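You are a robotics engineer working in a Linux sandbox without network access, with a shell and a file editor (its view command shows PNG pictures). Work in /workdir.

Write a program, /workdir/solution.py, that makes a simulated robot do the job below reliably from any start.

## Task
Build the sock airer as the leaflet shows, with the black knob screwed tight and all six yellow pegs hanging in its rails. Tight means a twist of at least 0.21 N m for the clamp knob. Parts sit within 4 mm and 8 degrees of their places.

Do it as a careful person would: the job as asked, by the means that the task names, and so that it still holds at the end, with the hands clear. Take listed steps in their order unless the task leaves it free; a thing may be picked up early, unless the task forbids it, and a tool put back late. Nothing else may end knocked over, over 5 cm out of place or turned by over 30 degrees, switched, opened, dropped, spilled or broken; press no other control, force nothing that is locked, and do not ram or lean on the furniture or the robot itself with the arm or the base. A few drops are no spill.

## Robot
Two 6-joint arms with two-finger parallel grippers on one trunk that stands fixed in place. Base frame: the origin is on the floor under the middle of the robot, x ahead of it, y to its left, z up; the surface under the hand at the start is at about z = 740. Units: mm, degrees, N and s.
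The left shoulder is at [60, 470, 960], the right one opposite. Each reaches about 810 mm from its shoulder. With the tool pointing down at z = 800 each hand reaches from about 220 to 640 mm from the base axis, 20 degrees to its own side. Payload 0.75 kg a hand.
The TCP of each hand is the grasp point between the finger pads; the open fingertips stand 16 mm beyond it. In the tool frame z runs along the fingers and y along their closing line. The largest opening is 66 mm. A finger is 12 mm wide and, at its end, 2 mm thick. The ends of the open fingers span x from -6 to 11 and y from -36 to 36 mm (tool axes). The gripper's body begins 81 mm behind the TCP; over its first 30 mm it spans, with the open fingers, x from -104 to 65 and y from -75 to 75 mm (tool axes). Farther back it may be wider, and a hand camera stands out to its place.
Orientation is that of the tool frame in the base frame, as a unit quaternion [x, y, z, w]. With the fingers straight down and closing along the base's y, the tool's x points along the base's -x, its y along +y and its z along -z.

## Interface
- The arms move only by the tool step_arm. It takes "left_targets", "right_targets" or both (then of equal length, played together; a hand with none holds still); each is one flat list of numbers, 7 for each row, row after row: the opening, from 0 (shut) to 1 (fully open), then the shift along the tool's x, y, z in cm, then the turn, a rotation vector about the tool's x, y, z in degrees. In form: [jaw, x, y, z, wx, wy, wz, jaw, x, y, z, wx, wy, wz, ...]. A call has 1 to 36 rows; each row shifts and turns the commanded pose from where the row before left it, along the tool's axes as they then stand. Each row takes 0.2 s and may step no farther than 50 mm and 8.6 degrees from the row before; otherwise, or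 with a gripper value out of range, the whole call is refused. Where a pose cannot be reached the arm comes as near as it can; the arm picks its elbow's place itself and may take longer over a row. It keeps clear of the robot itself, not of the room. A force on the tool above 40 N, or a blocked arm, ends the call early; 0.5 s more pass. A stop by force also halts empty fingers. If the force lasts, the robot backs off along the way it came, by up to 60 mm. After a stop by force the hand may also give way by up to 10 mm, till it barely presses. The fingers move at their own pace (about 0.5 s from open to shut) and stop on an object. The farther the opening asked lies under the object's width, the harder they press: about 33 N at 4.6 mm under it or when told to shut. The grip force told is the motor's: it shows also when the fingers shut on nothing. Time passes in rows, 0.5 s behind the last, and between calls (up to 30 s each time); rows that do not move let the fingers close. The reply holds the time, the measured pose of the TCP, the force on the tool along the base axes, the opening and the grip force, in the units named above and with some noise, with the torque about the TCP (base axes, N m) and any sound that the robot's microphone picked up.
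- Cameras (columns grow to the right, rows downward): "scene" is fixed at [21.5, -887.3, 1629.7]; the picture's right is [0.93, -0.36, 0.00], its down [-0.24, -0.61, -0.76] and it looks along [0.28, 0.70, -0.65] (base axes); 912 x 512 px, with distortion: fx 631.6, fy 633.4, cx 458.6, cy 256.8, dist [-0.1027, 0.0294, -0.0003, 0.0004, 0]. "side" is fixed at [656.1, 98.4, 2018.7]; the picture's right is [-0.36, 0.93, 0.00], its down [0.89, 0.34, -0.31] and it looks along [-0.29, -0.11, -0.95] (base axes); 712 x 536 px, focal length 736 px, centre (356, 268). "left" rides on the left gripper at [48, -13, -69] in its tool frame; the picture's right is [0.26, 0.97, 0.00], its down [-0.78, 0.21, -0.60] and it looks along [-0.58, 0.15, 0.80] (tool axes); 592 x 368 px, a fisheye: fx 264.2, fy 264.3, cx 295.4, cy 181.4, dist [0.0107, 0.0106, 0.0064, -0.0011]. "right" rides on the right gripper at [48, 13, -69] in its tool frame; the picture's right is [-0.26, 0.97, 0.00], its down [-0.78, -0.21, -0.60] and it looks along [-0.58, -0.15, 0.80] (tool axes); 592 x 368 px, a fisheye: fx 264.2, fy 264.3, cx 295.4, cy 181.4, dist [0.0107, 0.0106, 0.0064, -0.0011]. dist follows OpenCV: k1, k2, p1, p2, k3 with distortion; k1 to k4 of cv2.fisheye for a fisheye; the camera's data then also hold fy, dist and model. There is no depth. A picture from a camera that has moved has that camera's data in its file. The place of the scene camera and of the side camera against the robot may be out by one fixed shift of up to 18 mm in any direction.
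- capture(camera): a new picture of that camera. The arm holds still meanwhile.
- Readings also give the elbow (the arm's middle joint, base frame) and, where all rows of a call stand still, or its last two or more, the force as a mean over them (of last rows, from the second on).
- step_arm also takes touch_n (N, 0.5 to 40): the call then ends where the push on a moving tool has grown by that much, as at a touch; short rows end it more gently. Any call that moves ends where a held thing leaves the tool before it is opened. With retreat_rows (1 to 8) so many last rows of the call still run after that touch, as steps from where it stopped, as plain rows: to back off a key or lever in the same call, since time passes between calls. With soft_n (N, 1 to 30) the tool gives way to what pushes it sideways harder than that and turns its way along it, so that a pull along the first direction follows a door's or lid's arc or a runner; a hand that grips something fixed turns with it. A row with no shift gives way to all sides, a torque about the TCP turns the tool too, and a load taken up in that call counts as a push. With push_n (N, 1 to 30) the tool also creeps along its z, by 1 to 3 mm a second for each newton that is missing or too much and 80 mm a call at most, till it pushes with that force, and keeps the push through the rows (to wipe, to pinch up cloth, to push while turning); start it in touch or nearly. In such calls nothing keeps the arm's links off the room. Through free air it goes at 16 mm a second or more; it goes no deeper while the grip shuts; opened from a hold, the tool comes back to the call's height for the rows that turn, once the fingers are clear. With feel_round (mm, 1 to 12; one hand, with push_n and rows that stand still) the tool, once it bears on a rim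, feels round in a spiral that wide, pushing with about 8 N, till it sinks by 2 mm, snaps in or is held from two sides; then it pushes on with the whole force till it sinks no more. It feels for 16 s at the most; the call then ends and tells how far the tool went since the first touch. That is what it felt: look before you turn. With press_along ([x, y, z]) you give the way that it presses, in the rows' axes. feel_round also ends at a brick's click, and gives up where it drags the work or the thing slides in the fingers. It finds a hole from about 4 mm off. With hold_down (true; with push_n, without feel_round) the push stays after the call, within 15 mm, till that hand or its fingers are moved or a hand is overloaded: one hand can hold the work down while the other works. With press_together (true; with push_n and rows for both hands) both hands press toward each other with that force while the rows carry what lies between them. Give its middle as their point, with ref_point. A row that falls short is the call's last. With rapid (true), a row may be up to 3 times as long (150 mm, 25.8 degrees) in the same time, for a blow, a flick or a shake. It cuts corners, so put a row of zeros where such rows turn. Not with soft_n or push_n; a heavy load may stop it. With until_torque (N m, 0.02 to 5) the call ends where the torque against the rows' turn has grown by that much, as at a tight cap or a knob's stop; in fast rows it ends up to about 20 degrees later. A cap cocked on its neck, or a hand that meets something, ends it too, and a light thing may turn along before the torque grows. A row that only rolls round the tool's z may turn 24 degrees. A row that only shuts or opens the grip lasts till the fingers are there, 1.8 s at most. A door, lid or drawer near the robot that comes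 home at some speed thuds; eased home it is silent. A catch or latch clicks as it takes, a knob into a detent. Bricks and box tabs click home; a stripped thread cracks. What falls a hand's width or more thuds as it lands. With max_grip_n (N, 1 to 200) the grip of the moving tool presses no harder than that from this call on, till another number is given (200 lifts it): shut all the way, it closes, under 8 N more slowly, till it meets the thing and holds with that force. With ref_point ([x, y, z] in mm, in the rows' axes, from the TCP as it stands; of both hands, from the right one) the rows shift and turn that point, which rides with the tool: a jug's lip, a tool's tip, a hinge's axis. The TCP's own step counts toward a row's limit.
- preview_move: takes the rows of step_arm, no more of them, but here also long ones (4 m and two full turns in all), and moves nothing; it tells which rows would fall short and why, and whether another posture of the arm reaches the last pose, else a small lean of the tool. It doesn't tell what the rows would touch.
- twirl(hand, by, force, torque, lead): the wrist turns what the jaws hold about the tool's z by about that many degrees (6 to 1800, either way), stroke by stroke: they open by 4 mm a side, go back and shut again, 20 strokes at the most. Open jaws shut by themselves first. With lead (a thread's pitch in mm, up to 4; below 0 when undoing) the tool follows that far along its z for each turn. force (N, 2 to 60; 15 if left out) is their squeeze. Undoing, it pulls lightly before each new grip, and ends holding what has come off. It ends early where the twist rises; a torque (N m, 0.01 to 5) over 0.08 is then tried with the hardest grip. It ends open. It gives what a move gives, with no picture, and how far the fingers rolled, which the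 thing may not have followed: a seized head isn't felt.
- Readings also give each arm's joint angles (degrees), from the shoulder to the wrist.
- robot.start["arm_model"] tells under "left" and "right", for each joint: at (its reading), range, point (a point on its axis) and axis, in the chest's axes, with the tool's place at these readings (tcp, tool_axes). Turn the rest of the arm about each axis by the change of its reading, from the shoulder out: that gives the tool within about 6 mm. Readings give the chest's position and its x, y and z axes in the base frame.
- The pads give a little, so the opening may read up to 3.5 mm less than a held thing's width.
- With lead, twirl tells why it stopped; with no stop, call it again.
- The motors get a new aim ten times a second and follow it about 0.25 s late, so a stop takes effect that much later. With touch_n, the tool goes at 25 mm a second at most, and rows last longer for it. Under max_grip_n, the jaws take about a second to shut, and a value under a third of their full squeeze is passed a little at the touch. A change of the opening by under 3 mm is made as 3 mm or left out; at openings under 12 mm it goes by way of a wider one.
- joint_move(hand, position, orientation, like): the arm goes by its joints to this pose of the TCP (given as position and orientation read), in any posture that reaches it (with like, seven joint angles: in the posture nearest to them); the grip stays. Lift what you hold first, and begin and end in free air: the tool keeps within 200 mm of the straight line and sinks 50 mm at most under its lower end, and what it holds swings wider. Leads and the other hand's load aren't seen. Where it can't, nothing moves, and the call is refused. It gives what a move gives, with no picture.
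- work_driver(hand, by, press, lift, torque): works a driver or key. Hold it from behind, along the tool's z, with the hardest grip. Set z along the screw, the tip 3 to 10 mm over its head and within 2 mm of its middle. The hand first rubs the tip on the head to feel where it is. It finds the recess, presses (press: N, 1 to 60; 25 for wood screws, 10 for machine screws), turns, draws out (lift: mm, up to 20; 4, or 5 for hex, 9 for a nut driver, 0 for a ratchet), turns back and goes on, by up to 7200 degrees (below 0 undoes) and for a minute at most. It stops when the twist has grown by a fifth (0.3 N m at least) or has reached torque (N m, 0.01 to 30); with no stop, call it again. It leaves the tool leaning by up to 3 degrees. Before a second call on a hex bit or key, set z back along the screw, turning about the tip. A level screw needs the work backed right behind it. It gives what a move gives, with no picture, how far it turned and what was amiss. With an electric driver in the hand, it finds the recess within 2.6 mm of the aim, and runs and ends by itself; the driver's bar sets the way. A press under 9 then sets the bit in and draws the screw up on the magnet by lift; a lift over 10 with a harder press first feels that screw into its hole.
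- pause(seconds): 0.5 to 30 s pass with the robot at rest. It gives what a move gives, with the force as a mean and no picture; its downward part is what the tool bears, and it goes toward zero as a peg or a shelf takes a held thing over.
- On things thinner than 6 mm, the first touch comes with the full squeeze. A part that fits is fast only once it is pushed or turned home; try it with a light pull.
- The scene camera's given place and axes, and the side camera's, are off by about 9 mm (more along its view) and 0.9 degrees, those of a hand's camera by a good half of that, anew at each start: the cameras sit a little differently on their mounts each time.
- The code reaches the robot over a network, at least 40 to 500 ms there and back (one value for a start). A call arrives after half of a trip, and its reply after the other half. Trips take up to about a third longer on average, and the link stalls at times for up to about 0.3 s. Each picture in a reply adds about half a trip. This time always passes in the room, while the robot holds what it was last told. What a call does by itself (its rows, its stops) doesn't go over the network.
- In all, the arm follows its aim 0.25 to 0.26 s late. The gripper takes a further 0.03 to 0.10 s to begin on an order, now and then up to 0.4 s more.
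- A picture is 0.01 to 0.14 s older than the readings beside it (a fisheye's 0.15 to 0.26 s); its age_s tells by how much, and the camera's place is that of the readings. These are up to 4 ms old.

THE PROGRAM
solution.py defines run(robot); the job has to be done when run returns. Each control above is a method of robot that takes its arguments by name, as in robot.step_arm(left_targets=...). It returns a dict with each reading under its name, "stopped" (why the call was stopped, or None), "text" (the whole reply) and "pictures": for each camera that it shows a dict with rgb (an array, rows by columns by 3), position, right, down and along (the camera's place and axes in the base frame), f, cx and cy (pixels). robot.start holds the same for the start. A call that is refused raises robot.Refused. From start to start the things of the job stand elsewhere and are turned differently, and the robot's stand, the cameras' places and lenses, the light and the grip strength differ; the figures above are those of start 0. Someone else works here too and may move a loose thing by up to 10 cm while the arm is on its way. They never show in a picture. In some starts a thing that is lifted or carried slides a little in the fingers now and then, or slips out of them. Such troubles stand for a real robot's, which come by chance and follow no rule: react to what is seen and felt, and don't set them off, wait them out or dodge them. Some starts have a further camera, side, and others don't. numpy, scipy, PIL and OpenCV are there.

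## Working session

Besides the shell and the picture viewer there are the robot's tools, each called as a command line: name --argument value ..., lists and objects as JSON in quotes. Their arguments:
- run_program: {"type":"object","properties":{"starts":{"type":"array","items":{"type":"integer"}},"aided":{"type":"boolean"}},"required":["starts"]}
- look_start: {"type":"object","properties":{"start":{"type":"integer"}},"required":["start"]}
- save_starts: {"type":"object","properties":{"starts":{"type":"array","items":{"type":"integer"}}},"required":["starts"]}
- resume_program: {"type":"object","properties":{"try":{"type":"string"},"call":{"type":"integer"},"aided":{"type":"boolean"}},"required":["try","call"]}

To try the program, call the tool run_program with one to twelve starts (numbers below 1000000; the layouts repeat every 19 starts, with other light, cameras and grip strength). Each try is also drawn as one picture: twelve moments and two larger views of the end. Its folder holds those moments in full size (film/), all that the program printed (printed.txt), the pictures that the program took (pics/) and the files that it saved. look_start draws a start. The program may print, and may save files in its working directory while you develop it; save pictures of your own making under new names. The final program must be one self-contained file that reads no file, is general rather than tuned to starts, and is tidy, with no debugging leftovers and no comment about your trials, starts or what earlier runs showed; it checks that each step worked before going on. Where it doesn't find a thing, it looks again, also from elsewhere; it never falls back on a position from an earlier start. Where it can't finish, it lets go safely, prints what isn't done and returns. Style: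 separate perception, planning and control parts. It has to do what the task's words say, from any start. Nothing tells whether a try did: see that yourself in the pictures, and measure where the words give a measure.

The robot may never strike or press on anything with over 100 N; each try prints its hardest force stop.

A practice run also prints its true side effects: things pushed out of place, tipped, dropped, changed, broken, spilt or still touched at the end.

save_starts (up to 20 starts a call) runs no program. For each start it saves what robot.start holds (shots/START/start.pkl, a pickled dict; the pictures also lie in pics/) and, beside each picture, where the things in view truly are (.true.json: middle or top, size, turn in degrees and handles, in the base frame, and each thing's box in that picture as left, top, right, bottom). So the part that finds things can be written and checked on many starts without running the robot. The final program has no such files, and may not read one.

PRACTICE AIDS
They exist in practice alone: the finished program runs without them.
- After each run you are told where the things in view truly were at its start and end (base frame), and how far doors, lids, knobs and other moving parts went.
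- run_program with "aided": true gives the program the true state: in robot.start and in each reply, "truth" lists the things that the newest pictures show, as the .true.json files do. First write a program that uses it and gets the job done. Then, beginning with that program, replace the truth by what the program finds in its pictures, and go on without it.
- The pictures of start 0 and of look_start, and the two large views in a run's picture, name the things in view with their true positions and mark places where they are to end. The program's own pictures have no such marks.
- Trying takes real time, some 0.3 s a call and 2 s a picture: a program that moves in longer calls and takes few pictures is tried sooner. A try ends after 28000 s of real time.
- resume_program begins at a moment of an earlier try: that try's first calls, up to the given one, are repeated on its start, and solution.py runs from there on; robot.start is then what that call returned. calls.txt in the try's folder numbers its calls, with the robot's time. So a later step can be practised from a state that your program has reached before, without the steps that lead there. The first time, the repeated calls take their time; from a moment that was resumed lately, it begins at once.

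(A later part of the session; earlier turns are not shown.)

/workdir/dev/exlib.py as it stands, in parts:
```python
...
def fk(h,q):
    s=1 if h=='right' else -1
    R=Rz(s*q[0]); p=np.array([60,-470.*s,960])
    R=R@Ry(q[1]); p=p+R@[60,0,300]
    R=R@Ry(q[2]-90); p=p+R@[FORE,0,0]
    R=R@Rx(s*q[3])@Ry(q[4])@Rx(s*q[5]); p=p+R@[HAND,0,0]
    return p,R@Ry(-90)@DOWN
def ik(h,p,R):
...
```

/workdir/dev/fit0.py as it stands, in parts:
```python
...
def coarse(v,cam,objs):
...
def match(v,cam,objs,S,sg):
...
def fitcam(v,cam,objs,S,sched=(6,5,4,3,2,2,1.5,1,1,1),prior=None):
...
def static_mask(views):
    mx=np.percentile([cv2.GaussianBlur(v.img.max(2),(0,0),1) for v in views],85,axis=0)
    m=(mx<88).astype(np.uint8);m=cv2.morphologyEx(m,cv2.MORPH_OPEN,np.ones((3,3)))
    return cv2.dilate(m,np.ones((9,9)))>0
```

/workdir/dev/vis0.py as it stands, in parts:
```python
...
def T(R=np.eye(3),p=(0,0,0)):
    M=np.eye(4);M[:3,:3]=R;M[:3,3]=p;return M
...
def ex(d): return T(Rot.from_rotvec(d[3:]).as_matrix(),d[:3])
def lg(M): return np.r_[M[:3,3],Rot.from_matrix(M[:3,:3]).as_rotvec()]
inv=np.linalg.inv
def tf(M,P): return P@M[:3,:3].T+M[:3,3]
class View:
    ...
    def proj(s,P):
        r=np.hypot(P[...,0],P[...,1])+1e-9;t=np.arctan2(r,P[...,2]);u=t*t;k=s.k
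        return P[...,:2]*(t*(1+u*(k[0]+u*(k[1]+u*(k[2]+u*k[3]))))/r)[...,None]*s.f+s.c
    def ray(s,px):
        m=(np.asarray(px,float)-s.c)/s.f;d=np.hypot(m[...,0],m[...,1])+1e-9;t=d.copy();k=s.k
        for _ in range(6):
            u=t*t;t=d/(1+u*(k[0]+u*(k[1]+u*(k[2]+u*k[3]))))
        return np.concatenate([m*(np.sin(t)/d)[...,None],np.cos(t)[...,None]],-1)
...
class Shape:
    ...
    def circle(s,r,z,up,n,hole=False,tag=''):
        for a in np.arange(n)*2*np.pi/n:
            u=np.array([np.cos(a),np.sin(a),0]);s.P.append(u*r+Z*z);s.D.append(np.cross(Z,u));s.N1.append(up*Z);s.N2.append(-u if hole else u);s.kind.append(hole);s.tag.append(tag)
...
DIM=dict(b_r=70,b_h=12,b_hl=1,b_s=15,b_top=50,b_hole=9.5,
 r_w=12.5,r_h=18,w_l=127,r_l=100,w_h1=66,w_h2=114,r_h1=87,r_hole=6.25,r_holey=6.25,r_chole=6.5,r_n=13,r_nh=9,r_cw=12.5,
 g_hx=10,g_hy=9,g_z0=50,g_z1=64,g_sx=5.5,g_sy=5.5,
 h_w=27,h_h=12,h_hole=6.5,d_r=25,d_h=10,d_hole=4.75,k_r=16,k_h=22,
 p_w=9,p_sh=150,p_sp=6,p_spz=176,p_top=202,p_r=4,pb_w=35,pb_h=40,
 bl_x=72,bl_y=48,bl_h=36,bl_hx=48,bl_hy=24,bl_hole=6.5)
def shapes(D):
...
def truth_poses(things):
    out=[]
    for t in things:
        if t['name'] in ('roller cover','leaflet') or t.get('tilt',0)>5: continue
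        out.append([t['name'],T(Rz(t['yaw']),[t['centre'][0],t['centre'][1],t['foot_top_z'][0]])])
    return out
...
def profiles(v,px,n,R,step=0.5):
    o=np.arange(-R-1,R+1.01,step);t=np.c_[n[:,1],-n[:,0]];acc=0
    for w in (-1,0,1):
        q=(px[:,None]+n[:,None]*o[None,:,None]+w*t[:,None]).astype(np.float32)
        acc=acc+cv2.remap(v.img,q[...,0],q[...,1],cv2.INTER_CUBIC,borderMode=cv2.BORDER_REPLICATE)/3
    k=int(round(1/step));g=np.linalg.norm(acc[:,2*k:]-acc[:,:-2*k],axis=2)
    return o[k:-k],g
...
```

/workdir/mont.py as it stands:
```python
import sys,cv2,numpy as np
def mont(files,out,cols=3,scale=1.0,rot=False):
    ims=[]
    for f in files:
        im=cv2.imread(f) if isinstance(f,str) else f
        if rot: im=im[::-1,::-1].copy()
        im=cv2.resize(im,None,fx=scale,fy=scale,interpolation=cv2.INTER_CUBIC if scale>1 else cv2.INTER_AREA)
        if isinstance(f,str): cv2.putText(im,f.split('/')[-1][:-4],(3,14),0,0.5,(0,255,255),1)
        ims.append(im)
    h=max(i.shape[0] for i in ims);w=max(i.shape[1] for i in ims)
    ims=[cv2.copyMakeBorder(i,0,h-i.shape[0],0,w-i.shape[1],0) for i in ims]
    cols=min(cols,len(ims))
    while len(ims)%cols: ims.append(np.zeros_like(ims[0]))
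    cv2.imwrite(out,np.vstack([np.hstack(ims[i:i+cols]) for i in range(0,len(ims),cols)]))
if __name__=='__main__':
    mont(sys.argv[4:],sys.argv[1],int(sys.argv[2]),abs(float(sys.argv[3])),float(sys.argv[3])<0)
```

View /workdir/view/a.png

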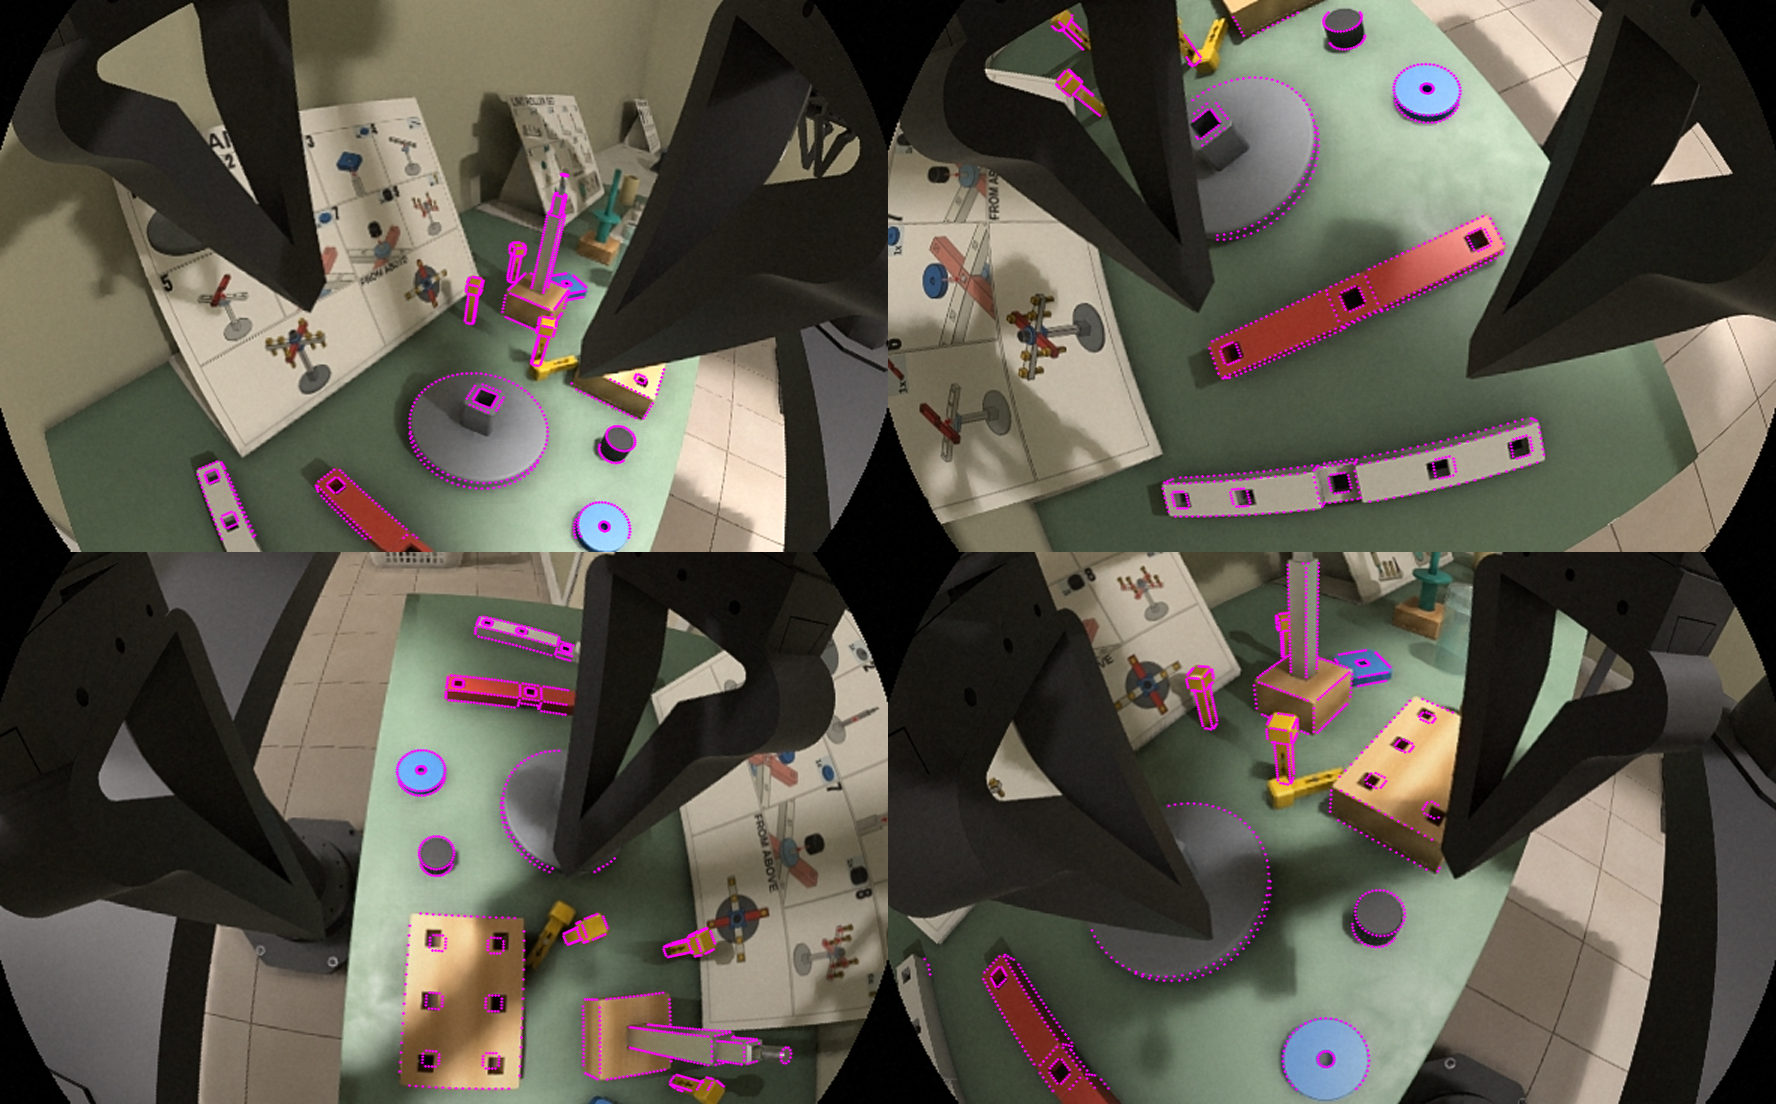

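```bash
cd /workdir; cat > dev/bundle0.py <<'EOF'
import pickle,sys,json,glob
sys.path[:0]=['dev','.']
from fit0 import *
np.set_printoptions(suppress=True,linewidth=200,precision=2)
res=pickle.load(open('/tmp/cal.pkl','rb'))
D=dict(DIM);D.update(w_h1=63,bl_hy=25.5,bl_hx=48);S=shapes(D)
sets=[]
for s in (10,2):
    sets.append(dict(s=s,objs=res[s]['objs'],views=[[o[0],o[1],h,o[4],o[5]] for h in('left','right') for o in res[s][h][:27]]))
Lg=pickle.load(open('runs/003_start9/log.pkl','rb'));P=[e for e in Lg if 'pic' in e]
th=json.load(open('shots/9/pics/000_side.true.json'))['things'];th[0]['centre'][:2]=[405,36];th[0]['yaw']=-97
objs=truth_poses(th);vs=[]
for h,idx in (('left',range(3,18)),('right',range(18,24))):
    m=static_mask([View(e['pic']) for e in P if e['h']==h])
    for i in idx:
        v=View(P[i]['pic']);v.mask=m;cam,q,n,_=fitcam(v,coarse(v,v.pose,objs),objs,S);print(i,round(q,2),n,end='; ')
        if q>.6: vs.append([v,cam,h,'cal',P[i]['rep']])
sets.append(dict(s=9,objs=objs,views=vs))
fixed={'b_top','g_z1_','p_top','r_h','h_h','d_h','pb_h','bl_h'}
keys=[k for k in D if k not in fixed];nd=len(keys)
for it,sg in enumerate((2,1.5,1,1,1,.8,.8)):
    S=shapes(D);dS=[]
    for k in keys:
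        S2=shapes({**D,k:D[k]+.01});dS.append({n:(S2[n].P-S[n].P)/.01 for n in S})
    dS={n:np.stack([d[n] for d in dS],-1) for n in S}
    no=sum(len(t['objs']) for t in sets)*3;N=nd+no;H=np.zeros((N,N));g=np.zeros(N);o0=nd;back=[];rs=[]
    for t in sets:
        objs=t['objs']
        for V in t['views']:
            v,cam=V[:2];Js=[];Jc=[];rr=[];ww=[]
            for i,id,q,n,w0 in match(v,cam,objs,S,sg):
                nm,M=objs[i];Pm=S[nm].P[id];A=inv(cam)@M;C=tf(A,Pm);p0=v.proj(C);r=((p0-q)*n).sum(1)
                G=np.stack([((v.proj(C+e*.01)-p0)*n).sum(1)/.01 for e in np.eye(3)],1);Gm=G@A[:3,:3]
                J=np.zeros((len(id),N));J[:,:nd]=np.einsum('ij,ijk->ik',Gm,dS[nm][id]);J[:,o0+3*i:o0+3*i+3]=np.c_[Gm[:,:2],np.cross(Pm,Gm)[:,2]]
                dist=np.linalg.norm(C,axis=1)
                Js.append(J);Jc.append(-np.c_[G,np.cross(C,G)]);rr.append(r);ww.append(w0/(1+(r/(sg*.5))**2)*np.minimum(1,(250/dist)**2))
            J=np.vstack(Js);Jc=np.vstack(Jc);r=np.concatenate(rr);w=np.concatenate(ww);rs.append(r)
            Hc=inv(Jc.T@(Jc*w[:,None]));B=Jc.T@(J*w[:,None]);gc=Jc.T@(w*r)
            H+=J.T@(J*w[:,None])-B.T@Hc@B;g+=J.T@(w*r)-B.T@Hc@gc;back.append((V,Hc,B,gc))
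        o0+=3*len(objs)
    H+=np.diag(np.r_[np.full(nd,.3),np.tile([1,1,300],no//3)]);d=-np.linalg.solve(H,g)*1.3
    for k,x in zip(keys,d): D[k]+=x
    o0=nd
    for t in sets:
        for o in t['objs']: o[1]=o[1]@ex([d[o0],d[o0+1],0,0,0,d[o0+2]]);o0+=3
    for V,Hc,B,gc in back: V[1]=V[1]@ex(-Hc@(gc*1.3+B@d))
    print(it,np.median(np.abs(np.concatenate(rs))))
print({k:round(float(x),2) for k,x in D.items()})
S=shapes(D);out={'D':D}
for t in sets:
    rows=[(V[0].pose,V[1],V[2],V[3],V[4]) for V in t['views']]
    if t['s']!=9:
        for o in res[t['s']]['left'][26:]:
            rows.append((o[0].pose,fitcam(o[0],o[1],t['objs'],S,(1.5,1,1,.8))[0],'left',o[4],o[5]))
    out[t['s']]=dict(objs=t['objs'],rows=rows)
pickle.dump(out,open('dev/cal2.pkl','wb'))
EOF
time python3 dev/bundle0.py
```

```text
3 0.73 715; 4 0.68 483; 5 0.76 1060; 6 0.65 652; 7 0.65 625; 8 0.71 1314; 9 0.76 421; 10 0.76 633; 11 0.73 389; 12 0.71 1056; 13 0.72 1248; 14 0.72 1242; 15 0.65 653; 16 0.76 336; 17 0.72 510; 18 0.76 176; 19 0.75 865; 20 0.69 1011; 21 0.76 1542; 22 0.75 787; 23 0.61 408; 0 0.34838729349926467
1 0.2180722802786098
2 0.20042999832907316
3 0.19752219318688
4 0.19750189035100452
5 0.19773329793770938
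6 0.195626094931575
{'b_r': 69.51, 'b_h': 13.95, 'b_hl': 1.87, 'b_s': 15.99, 'b_top': 50.0, 'b_hole': 9.1, 'r_w': 12.44, 'r_h': 18.0, 'w_l': 127.36, 'r_l': 100.11, 'w_h1': 62.25, 'w_h2': 112.43, 'r_h1': 85.32, 'r_hole': 6.4, 'r_holey': 5.41, 'r_chole': 6.18, 'r_n': 13.19, 'r_nh': 9.03, 'r_cw': 12.47, 'g_hx': 9.95, 'g_hy': 9.0, 'g_z0': 50.15, 'g_z1': 64.31, 'g_sx': 5.89, 'g_sy': 4.94, 'h_w': 26.97, 'h_h': 12.0, 'h_hole': 6.12, 'd_r': 24.68, 'd_h': 10.0, 'd_hole': 4.67, 'k_r': 15.15, 'k_h': 22.19, 'p_w': 8.81, 'p_sh': 150.66, 'p_sp': 5.83, 'p_spz': 178.28, 'p_top': 202.0, 'p_r': 4.0, 'pb_w': 34.99, 'pb_h': 40.0, 'bl_x': 72.13, 'bl_y': 48.01, 'bl_h': 36.0, 'bl_hx': 51.83, 'bl_hy': 28.12, 'bl_hole': 6.46}
real	0m34.916s
user	0m52.433s
sys	0m0.356s
```

```bash
cd /workdir
cat > dev/kin0.py <<'EOF'
import pickle,sys
sys.path[:0]=['dev','.']
from vis0 import *
from exlib import fk,ik,Ry,Rx
from scipy.optimize import least_squares
np.set_printoptions(suppress=True,linewidth=200,precision=2)
C=pickle.load(open('dev/cal2.pkl','rb'))
def mount(h):
    s=1 if h=='right' else -1
    p=np.array([48,13*s,-69.]);return p
def jac(h,q):
    p0,R0=fk(h,q);J=[]
    for e in np.eye(6):
        p,R=fk(h,q+e*.01);J.append(np.r_[p-p0,Rot.from_matrix(R@R0.T).as_rotvec(degrees=True)]/.01)
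    return np.array(J).T
def grav(h,q):
    def hts(q):
        p,R=fk(h,q);w=p-R[:,2]*199.7;el=960+300*np.cos(np.radians(q[1]))-60*np.sin(np.radians(q[1]))
        return .8*(960+el)/2+1.0*(el+w[2])/2+.8*(w+R[:,2]*90-R[:,0]*10)[2]
    return np.array([(hts(q)-hts(q+e*.01))/np.radians(.01)*9.81e-3 for e in np.eye(6)])
if __name__=='__main__':
  for s in (10,2,9):
    for h in ('left','right'):
        rows=[r for r in C[s]['rows'] if r[2]==h and r[3]=='cal']
        if len(rows)<10: continue
        Tr=[T(Rot.from_quat(r[4][h+'_orientation']).as_matrix(),r[4][h+'_position']) for r in rows]
        M0=np.mean([lg(inv(t)@r[0]) for t,r in zip(Tr,rows)],0);M=ex(M0)
        if s==10: print(h,'mount',M0[:3],M[:3,:3].round(4).tolist())
        Q=[ik(h,(r[0]@inv(M))[:3,3],(r[0]@inv(M))[:3,:3]) for r in rows];G=[grav(h,q) for q in Q]
        def resid(x,mode):
            out=[]
            for q,g,r in zip(Q,G,rows):
                dq=x[:6].copy()
                if mode>0: dq[1:5]+=x[12:16]*g[1:5]
                if mode>1: dq+=x[16:22]*(q-np.mean(Q,0))/57
                p,R=fk(h,q+dq);cam=T(R,p)@ex(np.r_[x[6:9],np.radians(x[9:12])])@M
                if mode>2: cam=ex(np.r_[x[22:25],0,0,0])@cam
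                e=np.r_[r[1][:3,3]-cam[:3,3],Rot.from_matrix(r[1][:3,:3]@cam[:3,:3].T).as_rotvec(degrees=True)*5];out.append(e)
            return np.array(out)
        for mode in range(4):
            x=least_squares(lambda x:np.r_[resid(x,mode).ravel(),x*.15],np.zeros(25),loss='soft_l1').x
            print(s,h,mode,'rms',resid(x,mode).std(0)/[1,1,1,5,5,5],'dq',x[:6],'mount',x[6:12],x[12:][np.abs(x[12:])>1e-4])
EOF
python3 dev/kin0.py
```

```text
left mount [ 47.76 -13.18 -69.34] [[0.2555, -0.775, -0.5779], [0.9668, 0.2047, 0.1529], [-0.0002, -0.5978, 0.8016]]
10 left 0 rms [1.29 2.45 1.73 0.18 0.21 0.16] dq [ 0.45 -1.69  1.9   0.86 -3.5   0.76] mount [ 0.71 -1.36  5.67 -0.38  0.4  -0.76] []
10 left 1 rms [1.23 2.31 0.86 0.25 0.11 0.12] dq [ 0.49 -3.03  3.24  0.87 -3.33  0.8 ] mount [ 0.91 -1.07  7.29 -0.36  0.48 -0.8 ] [ 0.15 -0.37  1.91 -0.08]
10 left 2 rms [0.84 1.76 0.9  0.25 0.12 0.2 ] dq [ 0.45 -1.54  3.15  0.87 -3.3   0.8 ] mount [ 0.24 -0.72  7.76 -0.38  0.4  -0.79] [-0.06 -0.3   3.53 -0.29  0.82  0.7  -0.49  1.04 -0.52 -0.11]
10 left 3 rms [0.49 0.47 0.7  0.12 0.09 0.12] dq [-0.29  1.16 -0.73  0.94 -2.96  0.4 ] mount [ 0.21  0.81  4.69 -0.4   0.51 -0.4 ] [ -0.14   0.06   0.9    0.15   0.15   0.69   0.     0.09   0.    -0.01 -12.16   1.17   1.4 ]
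right mount [ 47.91  12.95 -68.69] [[-0.2568, -0.7755, -0.5768], [0.9665, -0.2053, -0.1543], [0.0012, -0.5971, 0.8022]]
10 right 0 rms [0.5  0.55 0.55 0.14 0.12 0.14] dq [-0.21  0.04 -0.26  0.38  0.28 -0.5 ] mount [ 2.15 -0.14 -8.89 -0.7   0.44 -0.5 ] []
10 right 1 rms [0.47 0.58 0.45 0.12 0.11 0.13] dq [-0.21  0.31  0.77  0.38  0.3  -0.5 ] mount [ 2.3  -0.06 -8.94 -0.72  0.44 -0.5 ] [-0.03 -0.29  0.2  -0.09]
10 right 2 rms [0.42 0.57 0.44 0.13 0.11 0.12] dq [-0.22  1.09  0.33  0.43  0.32 -0.51] mount [ 2.15  0.01 -9.11 -0.73  0.38 -0.51] [-0.13 -0.16  1.32 -0.35  0.07  0.48 -0.01  0.72 -0.11 -0.07]
10 right 3 rms [0.35 0.5  0.46 0.11 0.09 0.12] dq [ 0.13  0.46  0.3   0.45  0.26 -0.34] mount [ 1.98  0.2  -7.87 -0.76  0.4  -0.34] [-0.06 -0.13  1.45 -0.14  0.02  0.3   0.16  0.71  0.05 -0.07  2.43 -2.1   1.07]
2 left 0 rms [0.74 0.43 0.45 0.11 0.16 0.1 ] dq [ 1.43  0.29 -0.4  -4.    0.24  0.36] mount [-6.14  2.49  1.95 -0.33 -0.06 -0.31] []
2 left 1 rms [0.76 0.41 0.44 0.11 0.14 0.11] dq [ 1.43  0.19  0.11 -4.    0.24  0.36] mount [-6.03  2.47  1.97 -0.32 -0.05 -0.31] [ 0.01 -0.15  0.22 -0.24]
2 left 2 rms [0.67 0.45 0.35 0.11 0.14 0.11] dq [ 1.43  0.24 -1.04 -4.01  0.32  0.36] mount [-6.41  2.41  1.97 -0.32 -0.15 -0.31] [ 0.01  0.16  1.69 -0.12 -0.08  0.35  0.47  0.95  0.35  0.  ]
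2 left 3 rms [0.61 0.39 0.4  0.1  0.11 0.09] dq [ 1.13  1.53 -1.18 -4.02  0.09  0.24] mount [-6.43  2.63  2.66 -0.37 -0.14 -0.17] [-0.16  0.27  1.26 -0.    0.    1.06  0.25  0.74  0.16 -0.05 -1.4  -2.29  1.7 ]
2 right 0 rms [0.45 0.43 0.44 0.1  0.08 0.12] dq [-0.17 -0.02 -0.13  0.35  0.02 -1.42] mount [ 1.45  1.68  1.21  0.11 -0.27 -1.42] []
2 right 1 rms [0.45 0.44 0.45 0.09 0.08 0.12] dq [-0.17 -0.03 -0.15  0.36  0.05 -1.42] mount [ 1.43  1.66  1.37  0.12 -0.26 -1.42] [ 0.   -0.    0.12  0.31]
2 right 2 rms [0.42 0.38 0.45 0.09 0.08 0.13] dq [-0.17 -1.68  1.47  0.36 -0.04 -1.42] mount [ 1.58  1.74  0.85  0.12 -0.26 -1.42] [ 0.23 -0.41  0.11  0.61 -0.18 -1.17  0.09 -0.04  0.12 -0.01]
2 right 3 rms [0.4  0.31 0.45 0.08 0.08 0.12] dq [-0.12 -1.06  1.14  0.36 -0.23 -1.39] mount [ 1.37  1.83  2.24  0.11 -0.28 -1.39] [ 0.12 -0.22  0.48  0.34 -0.07 -0.7  -0.1   0.07 -0.05 -0.04  1.07  0.15  1.96]
9 left 0 rms [0.88 0.88 0.49 0.12 0.15 0.13] dq [ 1.47 -0.11 -0.05 -2.78 -0.73  0.25] mount [-3.31  2.66  5.07 -0.11 -0.55 -0.25] []
9 left 1 rms [0.67 0.94 0.46 0.14 0.13 0.14] dq [ 1.48 -0.42  0.54 -2.74 -0.68  0.25] mount [-3.34  2.9   5.34 -0.16 -0.55 -0.25] [ 0.04 -0.2   0.49  0.05]
9 left 2 rms [0.58 0.98 0.44 0.12 0.13 0.12] dq [ 1.5  -0.27  0.53 -2.73 -0.72  0.26] mount [-3.48  2.77  5.32 -0.09 -0.59 -0.26] [ 0.02 -0.19  1.3   0.72 -0.05  0.28  0.16  0.35  0.36  0.03]
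9 left 3 rms [0.33 0.23 0.37 0.1  0.07 0.11] dq [ 0.94  0.47 -0.32 -2.81 -0.69  0.02] mount [-3.02  3.24  4.97 -0.04 -0.61 -0.02] [-0.05  0.    1.2   0.32  0.04  0.44  0.11  0.42  0.03  0.02 -4.52 -2.59  0.49]
```

```bash
cd /workdir; cat > /tmp/a.py <<'EOF'
import pickle,sys
sys.path[:0]=['dev','.']
from kin0 import *
from mont import mont
for s in (10,2):
    rows=[r for r in C[s]['rows'] if r[3].startswith('fr')][1:]
    M=np.eye(4);M[:3,:3]=Rot.from_matrix([[0.2555, -0.775, -0.5779], [0.9668, 0.2047, 0.1529], [-0.0002, -0.5978, 0.8016]]).as_matrix();M[:3,3]=[48,-13,-69]
    E=np.array([np.r_[(r[1]@inv(M))[:3,3]-(r[0]@inv(M))[:3,3],Rot.from_matrix(r[1][:3,:3]@r[0][:3,:3].T).as_rotvec(degrees=True)] for r in rows])
    for j in (0,3,4,5):
        k=[i for i,r in enumerate(rows) if r[3]=='fr%d'%j];e=E[k]-E[k].mean(0)
        print(s,j,'sd',e.std(0),' last4-before',e[-4:].mean(0)-e[-8:-4].mean(0))
Lg=pickle.load(open('runs/004_start10/log.pkl','rb'))
E=[e for e in Lg if e.get('tag')=='jaw']
g=lambda im:(255*(im/255.)**.55).astype(np.uint8)
mont([g(E[i]['pic']['rgb'][...,::-1]) for i in (0,2,4,8)],'view/a.png',2,1.6)
EOF
python3 /tmp/a.py
```

```text
10 0 sd [0.59 0.52 0.15 0.08 0.07 0.08]  last4-before [ 0.57  0.53  0.07  0.04 -0.03  0.09]
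10 3 sd [0.26 0.17 0.12 0.08 0.06 0.05]  last4-before [ 0.21  0.19 -0.1   0.02 -0.09 -0.04]
10 4 sd [0.43 0.48 0.34 0.13 0.13 0.02]  last4-before [ 0.69 -0.73  0.1  -0.2  -0.17  0.02]
10 5 sd [0.1  0.1  0.13 0.01 0.03 0.16]  last4-before [ 0.02 -0.06  0.08 -0.    0.03 -0.21]
2 0 sd [0.5  0.48 0.12 0.09 0.1  0.09]  last4-before [ 0.6   0.57 -0.04  0.04  0.04  0.1 ]
2 3 sd [0.29 0.36 0.4  0.07 0.08 0.03]  last4-before [ 0.44  0.34  0.16  0.08 -0.1  -0.05]
2 4 sd [0.48 0.53 0.17 0.16 0.13 0.02]  last4-before [ 0.07 -0.42  0.08 -0.11 -0.04  0.01]
2 5 sd [0.14 0.23 0.09 0.01 0.03 0.2 ]  last4-before [-0.07 -0.17  0.01 -0.   -0.02 -0.15]
```

View /workdir/view/a.png

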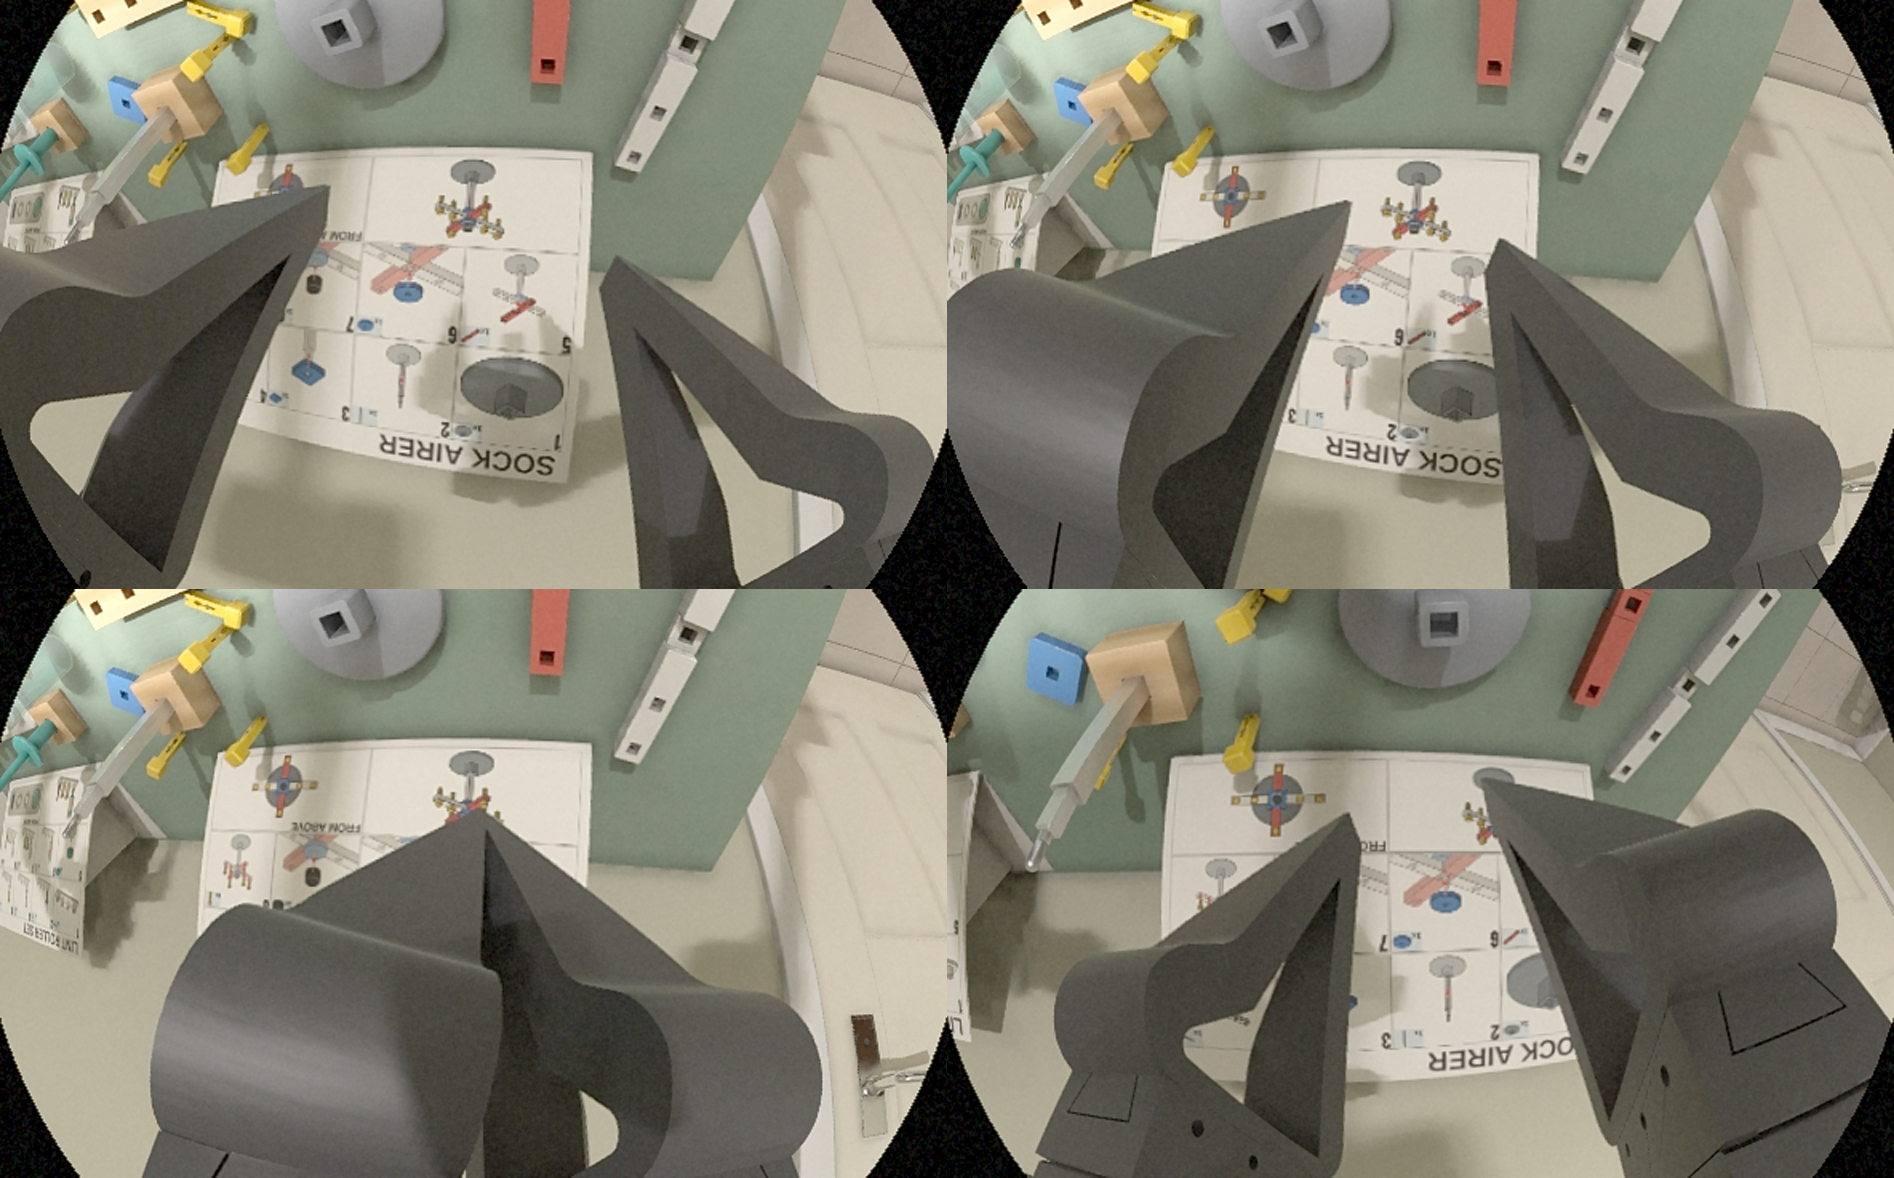

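```bash
cd /workdir; cat > dev/fing0.py <<'EOF'
import pickle,sys
sys.path[:0]=['dev','.']
from vis0 import *
from mont import mont
from scipy.optimize import least_squares
np.set_printoptions(suppress=True,linewidth=200,precision=2)
def nominal(h):
    s=1 if h=='right' else -1
    p=np.array([48,13*s,-69.]);a=-p/np.linalg.norm(p);r=np.array([-13*s,48,0.]);r/=np.linalg.norm(r)
    return T(np.c_[r,np.cross(a,r),a],p)
if __name__=='__main__':
    print(nominal('left'))
    Lg=pickle.load(open('runs/004_start10/log.pkl','rb'));E=[e for e in Lg if e.get('tag')=='jaw']
    v=View(E[0]['pic']);cam=ex([.2,.8,4.7,*np.radians([-.4,.5,-.4])])@nominal('left')
    def on(px,y): d=cam[:3,:3]@v.ray(np.array(px)/1.6);return cam[:3,3]+d*(y-cam[1,3])/d[1]
    for px,y in (((327,186),-33),((327,222),-33),((185,580),-33),((601,287),33),((617,257),33),((640,585),33)): print(px,on(px,y))
    v=View(E[2]['pic'])
    for px,y in (((1351-947,202),-16.5),((1349-947,228),-16.5),((1222-947,585),-16.5),((1486-947,270),16.5),((1499-947,240),16.5),((1507-947,585),16.5)): print(px,on(px,y))
    ims=[]
    for h in ('left','right'):
        acc=0
        for s in range(19):
            g=cv2.imread(f'shots/{s}/pics/000_{h}.png',0);acc=acc+(g>55)*255/19
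        ims.append(cv2.cvtColor(acc.astype(np.uint8),cv2.COLOR_GRAY2BGR))
    mont(ims,'view/a.png',2,1.3)
EOF
python3 dev/fing0.py
```

```text
[[  0.26  -0.78  -0.56  48.  ]
 [  0.97   0.21   0.15 -13.  ]
 [  0.    -0.58   0.81 -69.  ]
 [  0.     0.     0.     1.  ]]
(327, 186) [ 11.05 -33.    14.23]
(327, 222) [  0.69 -33.    17.9 ]
(185, 580) [ -8.51 -33.   -55.64]
(601, 287) [ 1.11 33.   16.68]
(617, 257) [10.09 33.   16.47]
(640, 585) [-14.12  33.   -48.03]
(404, 202) [ 12.58 -16.5   11.24]
(402, 228) [ -3.45 -16.5   30.45]
(275, 585) [ 25.71 -16.5  -60.1 ]
(539, 270) [ 1.42 16.5  16.9 ]
(552, 240) [ 9.74 16.5  16.73]
(560, 585) [-10.84  16.5  -48.14]
```

View /workdir/view/a.png

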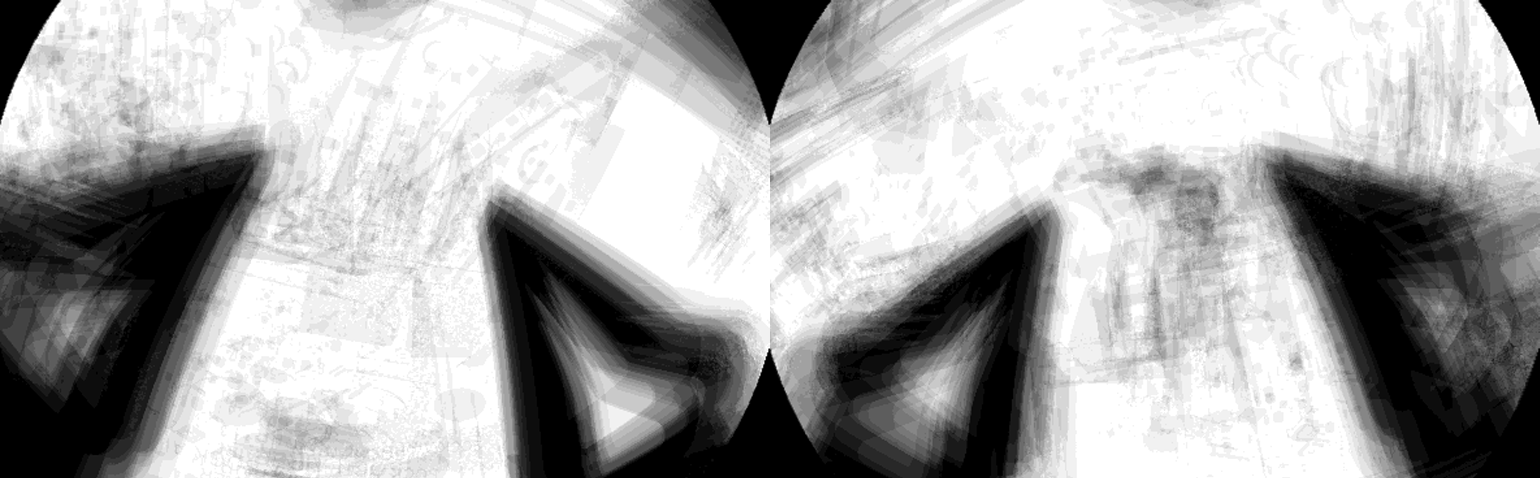

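```bash
cd /workdir; cat > dev/fing1.py <<'EOF'
import pickle,sys
sys.path[:0]=['dev','.']
from vis0 import *
from mont import mont
from scipy.optimize import least_squares
np.set_printoptions(suppress=True,linewidth=200,precision=3)
cams=[];NOM={}
ms={'left':[],'right':[]}
for s in range(19):
    d=pickle.load(open(f'shots/{s}/start.pkl','rb'))
    for h in ms:
        v=View(d['pictures'][h]);ms[h].append(lg(inv(T(Rot.from_quat(d[h+'_orientation']).as_matrix(),d[h+'_position']))@v.pose))
        if s not in (10,2): cams.append(dict(h=h,s=s,views=[(v,66.)],d=np.zeros(6)))
for h in ms:
    NOM[h]=ex(np.mean(ms[h],0));print(h,np.mean(ms[h],0),np.std(ms[h],0));print(NOM[h].round(4))
for s in (10,2):
    Lg=pickle.load(open(f'runs/004_start{s}/log.pkl','rb'))
    for h in ms:
        cams.append(dict(h=h,s=s,views=[(View(e['pic']),e['rep'][h+'_width']) for e in Lg if e.get('tag')=='jaw' and e['h']==h][:5],d=np.zeros(6)))
# edges: inner far, inner near, outer near : x,y at z=16 and slopes; tip z
th=np.array([1,0,-.2,0, 10.3,0,.05,0, 10.3,2,.05,.42, 16.5])
def lines(th,w,side):
    def pt(k,z): return np.array([th[k]+th[k+2]*(16-z),side*(w/2+th[k+1]+th[k+3]*(16-z)),z])
    zt=th[12]
    return [(pt(0,13),pt(0,-35),16),(pt(4,13),pt(4,-35),16),(pt(8,12),pt(8,-18),16),(pt(0,zt)*.8+pt(4,zt)*.2,pt(0,zt)*.2+pt(4,zt)*.8,5)]
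def samples(th,w,cam,sel=None):
    P=[];D=[]
    for side in (1,-1):
        L=lines(th,w,side);facing=(w/2-side*cam[1,3])
        use=[2]+([0,3] if facing>8 and w>25 else [])+([1] if facing<-2 and w>12 else [])
        if sel is not None: use=sel[side]
        else: SEL[side]=use
        for k in use:
            a,b,n=L[k];t=np.linspace(0,1,n)[:,None];P.append(a+(b-a)*t);D.append(np.tile((b-a)/np.linalg.norm(b-a),(n,1)))
    return np.vstack(P),np.vstack(D)
def campose(c,d): return T(p=d[:3])@NOM[c['h']]@ex(np.r_[0,0,0,np.radians(d[3:])])
for sg in (8,6,4,3,2,1.5,1,1):
    for c in cams:
        c['m']=[];cam=campose(c,c['d'])
        for v,w in c['views']:
            SEL={};P,D=samples(th,w,cam);px=v.proj(tf(inv(cam),P));tg=v.proj(tf(inv(cam),P+.1*D))-px;tg/=np.linalg.norm(tg,axis=1)[:,None];n=np.c_[-tg[:,1],tg[:,0]]
            o,g=profiles(v,px,n,max(3,round(2.5*sg)))
            pk=(g[:,1:-1]>=g[:,:-2])&(g[:,1:-1]>g[:,2:])&(g[:,1:-1]>15)
            ww=pk*np.sqrt(g[:,1:-1])*np.exp(-o[1:-1]**2/2/sg**2);k=ww.argmax(1)+1;r=np.arange(len(px));ok=ww.max(1)>0
            a,b,cc=g[r,k-1],g[r,k],g[r,k+1];off=o[k]+.25*(a-cc)/np.minimum(a-2*b+cc,-1e-6)
            c['m'].append((v,w,SEL,px+n*off[:,None],n,ok))
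    def res(c,th,d):
        cam=campose(c,d);return np.concatenate([((v.proj(tf(inv(cam),samples(th,w,cam,sel)[0]))-q)*n).sum(1)*ok for v,w,sel,q,n,ok in c['m']])
    for it in range(3):
        N=13+6*len(cams);H=np.zeros((N,N));g=np.zeros(N);R=[]
        for i,c in enumerate(cams):
            r=res(c,th,c['d']);R.append(r);J=np.stack([(res(c,th+e[:13]*1e-3,c['d']+e[13:]*1e-3)-r)/1e-3 for e in np.eye(19)],1)
            w=1/(1+(r/(sg*.5))**2)/sg**2*4;ix=np.r_[:13,13+6*i:19+6*i];H[np.ix_(ix,ix)]+=J.T@(J*w[:,None]);g[ix]+=J.T@(w*r)
            pr=np.array([1/9.]*3+[1/.09]*3);H[ix[13:],ix[13:]]+=pr;g[ix[13:]]+=pr*c['d']
        H[:13,:13]+=np.diag([.3,.3,300,300]*3+[.3])*(30 if sg>3 else 1)
        d=-np.linalg.solve(H,g);th=th+d[:13]
        for i,c in enumerate(cams): c['d']=c['d']+d[13+6*i:19+6*i]
    print(sg,np.median(np.abs(np.concatenate(R))),th)
for c,r in list(zip(cams,R))[-4:]: print(c['s'],c['h'],c['d'],np.median(np.abs(r)))
print(np.array([np.mean(np.abs(r)<.6) for r in R]).round(2));D=np.array([c['d'] for c in cams]);print(D.mean(0),D.std(0),np.linalg.norm(D[:,:3],axis=1).round(1))
ims=[]
for c,k in ((cams[-4],0),(cams[-4],3),(cams[-3],2)):
    v,w=c['views'][k];cam=campose(c,c['d']);SEL={};px=v.proj(tf(inv(cam),samples(th,w,cam)[0]));im=cv2.resize((255*(v.rgb[...,::-1]/255.)**.55).astype(np.uint8),None,fx=2,fy=2)
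    for p in px: cv2.circle(im,tuple(np.round(p*2+.5).astype(int)),1,(255,0,255),-1)
    ims.append(im[150:700,280:900])
mont(ims,'view/a.png',3,1)
EOF
time python3 dev/fing1.py
```

```text
left [ 47.906 -12.603 -69.286  -0.544  -0.418   1.264] [0.61  0.537 0.167 0.001 0.001 0.001]
[[  0.256  -0.776  -0.576  47.906]
 [  0.967   0.205   0.153 -12.603]
 [ -0.     -0.596   0.803 -69.286]
 [  0.      0.      0.      1.   ]]
right [ 47.719  12.799 -68.629  -0.447  -0.582   1.759] [0.616 0.526 0.147 0.002 0.001 0.001]
[[ -0.256  -0.776  -0.576  47.719]
 [  0.967  -0.205  -0.153  12.799]
 [  0.001  -0.596   0.803 -68.629]
 [  0.      0.      0.      1.   ]]
8 2.3169527942021917 [ 0.433 -0.392 -0.25   0.033 10.256  0.142  0.048  0.011 10.154  0.869  0.127  0.45  16.633]
6 0.8863273920736491 [-0.297 -0.471 -0.304  0.069 10.199  0.16   0.046  0.03   9.616  0.206  0.168  0.473 16.638]
4 0.3720452644358257 [-0.776 -0.477 -0.333  0.085 10.158 -0.026  0.044  0.043  9.219 -0.049  0.181  0.475 16.4  ]
3 0.25772512659073604 [-1.209 -0.487 -0.341  0.09   8.634 -0.256  0.002  0.054  8.531  0.174  0.191  0.459 15.918]
2 0.15545504849148573 [-1.446 -0.408 -0.343  0.091  6.557 -0.318 -0.047  0.062  8.397  0.602  0.198  0.441 16.012]
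1.5 0.11372099377270695 [-1.729 -0.285 -0.344  0.092  4.551 -0.223 -0.088  0.067  8.312  0.885  0.201  0.434 16.255]
1 0.08136499800978586 [-1.931 -0.184 -0.348  0.094  2.215 -0.166 -0.061  0.071  8.171  1.443  0.204  0.424 16.45 ]
1 0.07607137294072408 [-1.995 -0.168 -0.351  0.095  0.844 -0.142 -0.033  0.07   8.059  1.648  0.202  0.431 16.453]
10 left [-1.6   -0.496  4.805  0.394  0.79  -0.083] 0.12051294251432493
10 right [ 0.737 -1.179 -7.128  0.596  0.392  0.56 ] 0.12621269552928344
2 left [-2.514 -0.027  1.755 -0.493 -0.129  0.708] 0.0
2 right [ 0.64   1.223  3.123 -0.151  0.177 -0.245] 0.1256710884350734
[0.8  0.8  1.   0.81 1.   0.95 1.   0.86 0.99 0.99 0.84 1.   0.72 0.91 1.   1.   0.81 0.85 0.76 0.89 0.99 0.99 0.78 1.   0.97 0.97 1.   0.96 0.76 0.99 1.   1.   0.8  1.   0.86 0.88 0.77 0.86]
[ 0.024  0.51  -0.011 -0.008  0.047  0.053] [2.624 1.78  4.402 0.27  0.311 0.272] [ 1.8  3.4  6.7  3.1  2.2  7.6  1.1 10.3  9.9  3.4  5.9  3.8  7.2  4.7  2.3  8.   2.3  7.4  4.9  4.   5.4  5.4  2.3  4.9  2.5  7.4  4.7  4.7  3.4 10.6  2.3  4.4  2.4  6.1  5.1  7.3  3.1  3.4]
real	0m4.698s
user	0m4.622s
sys	0m0.267s
```

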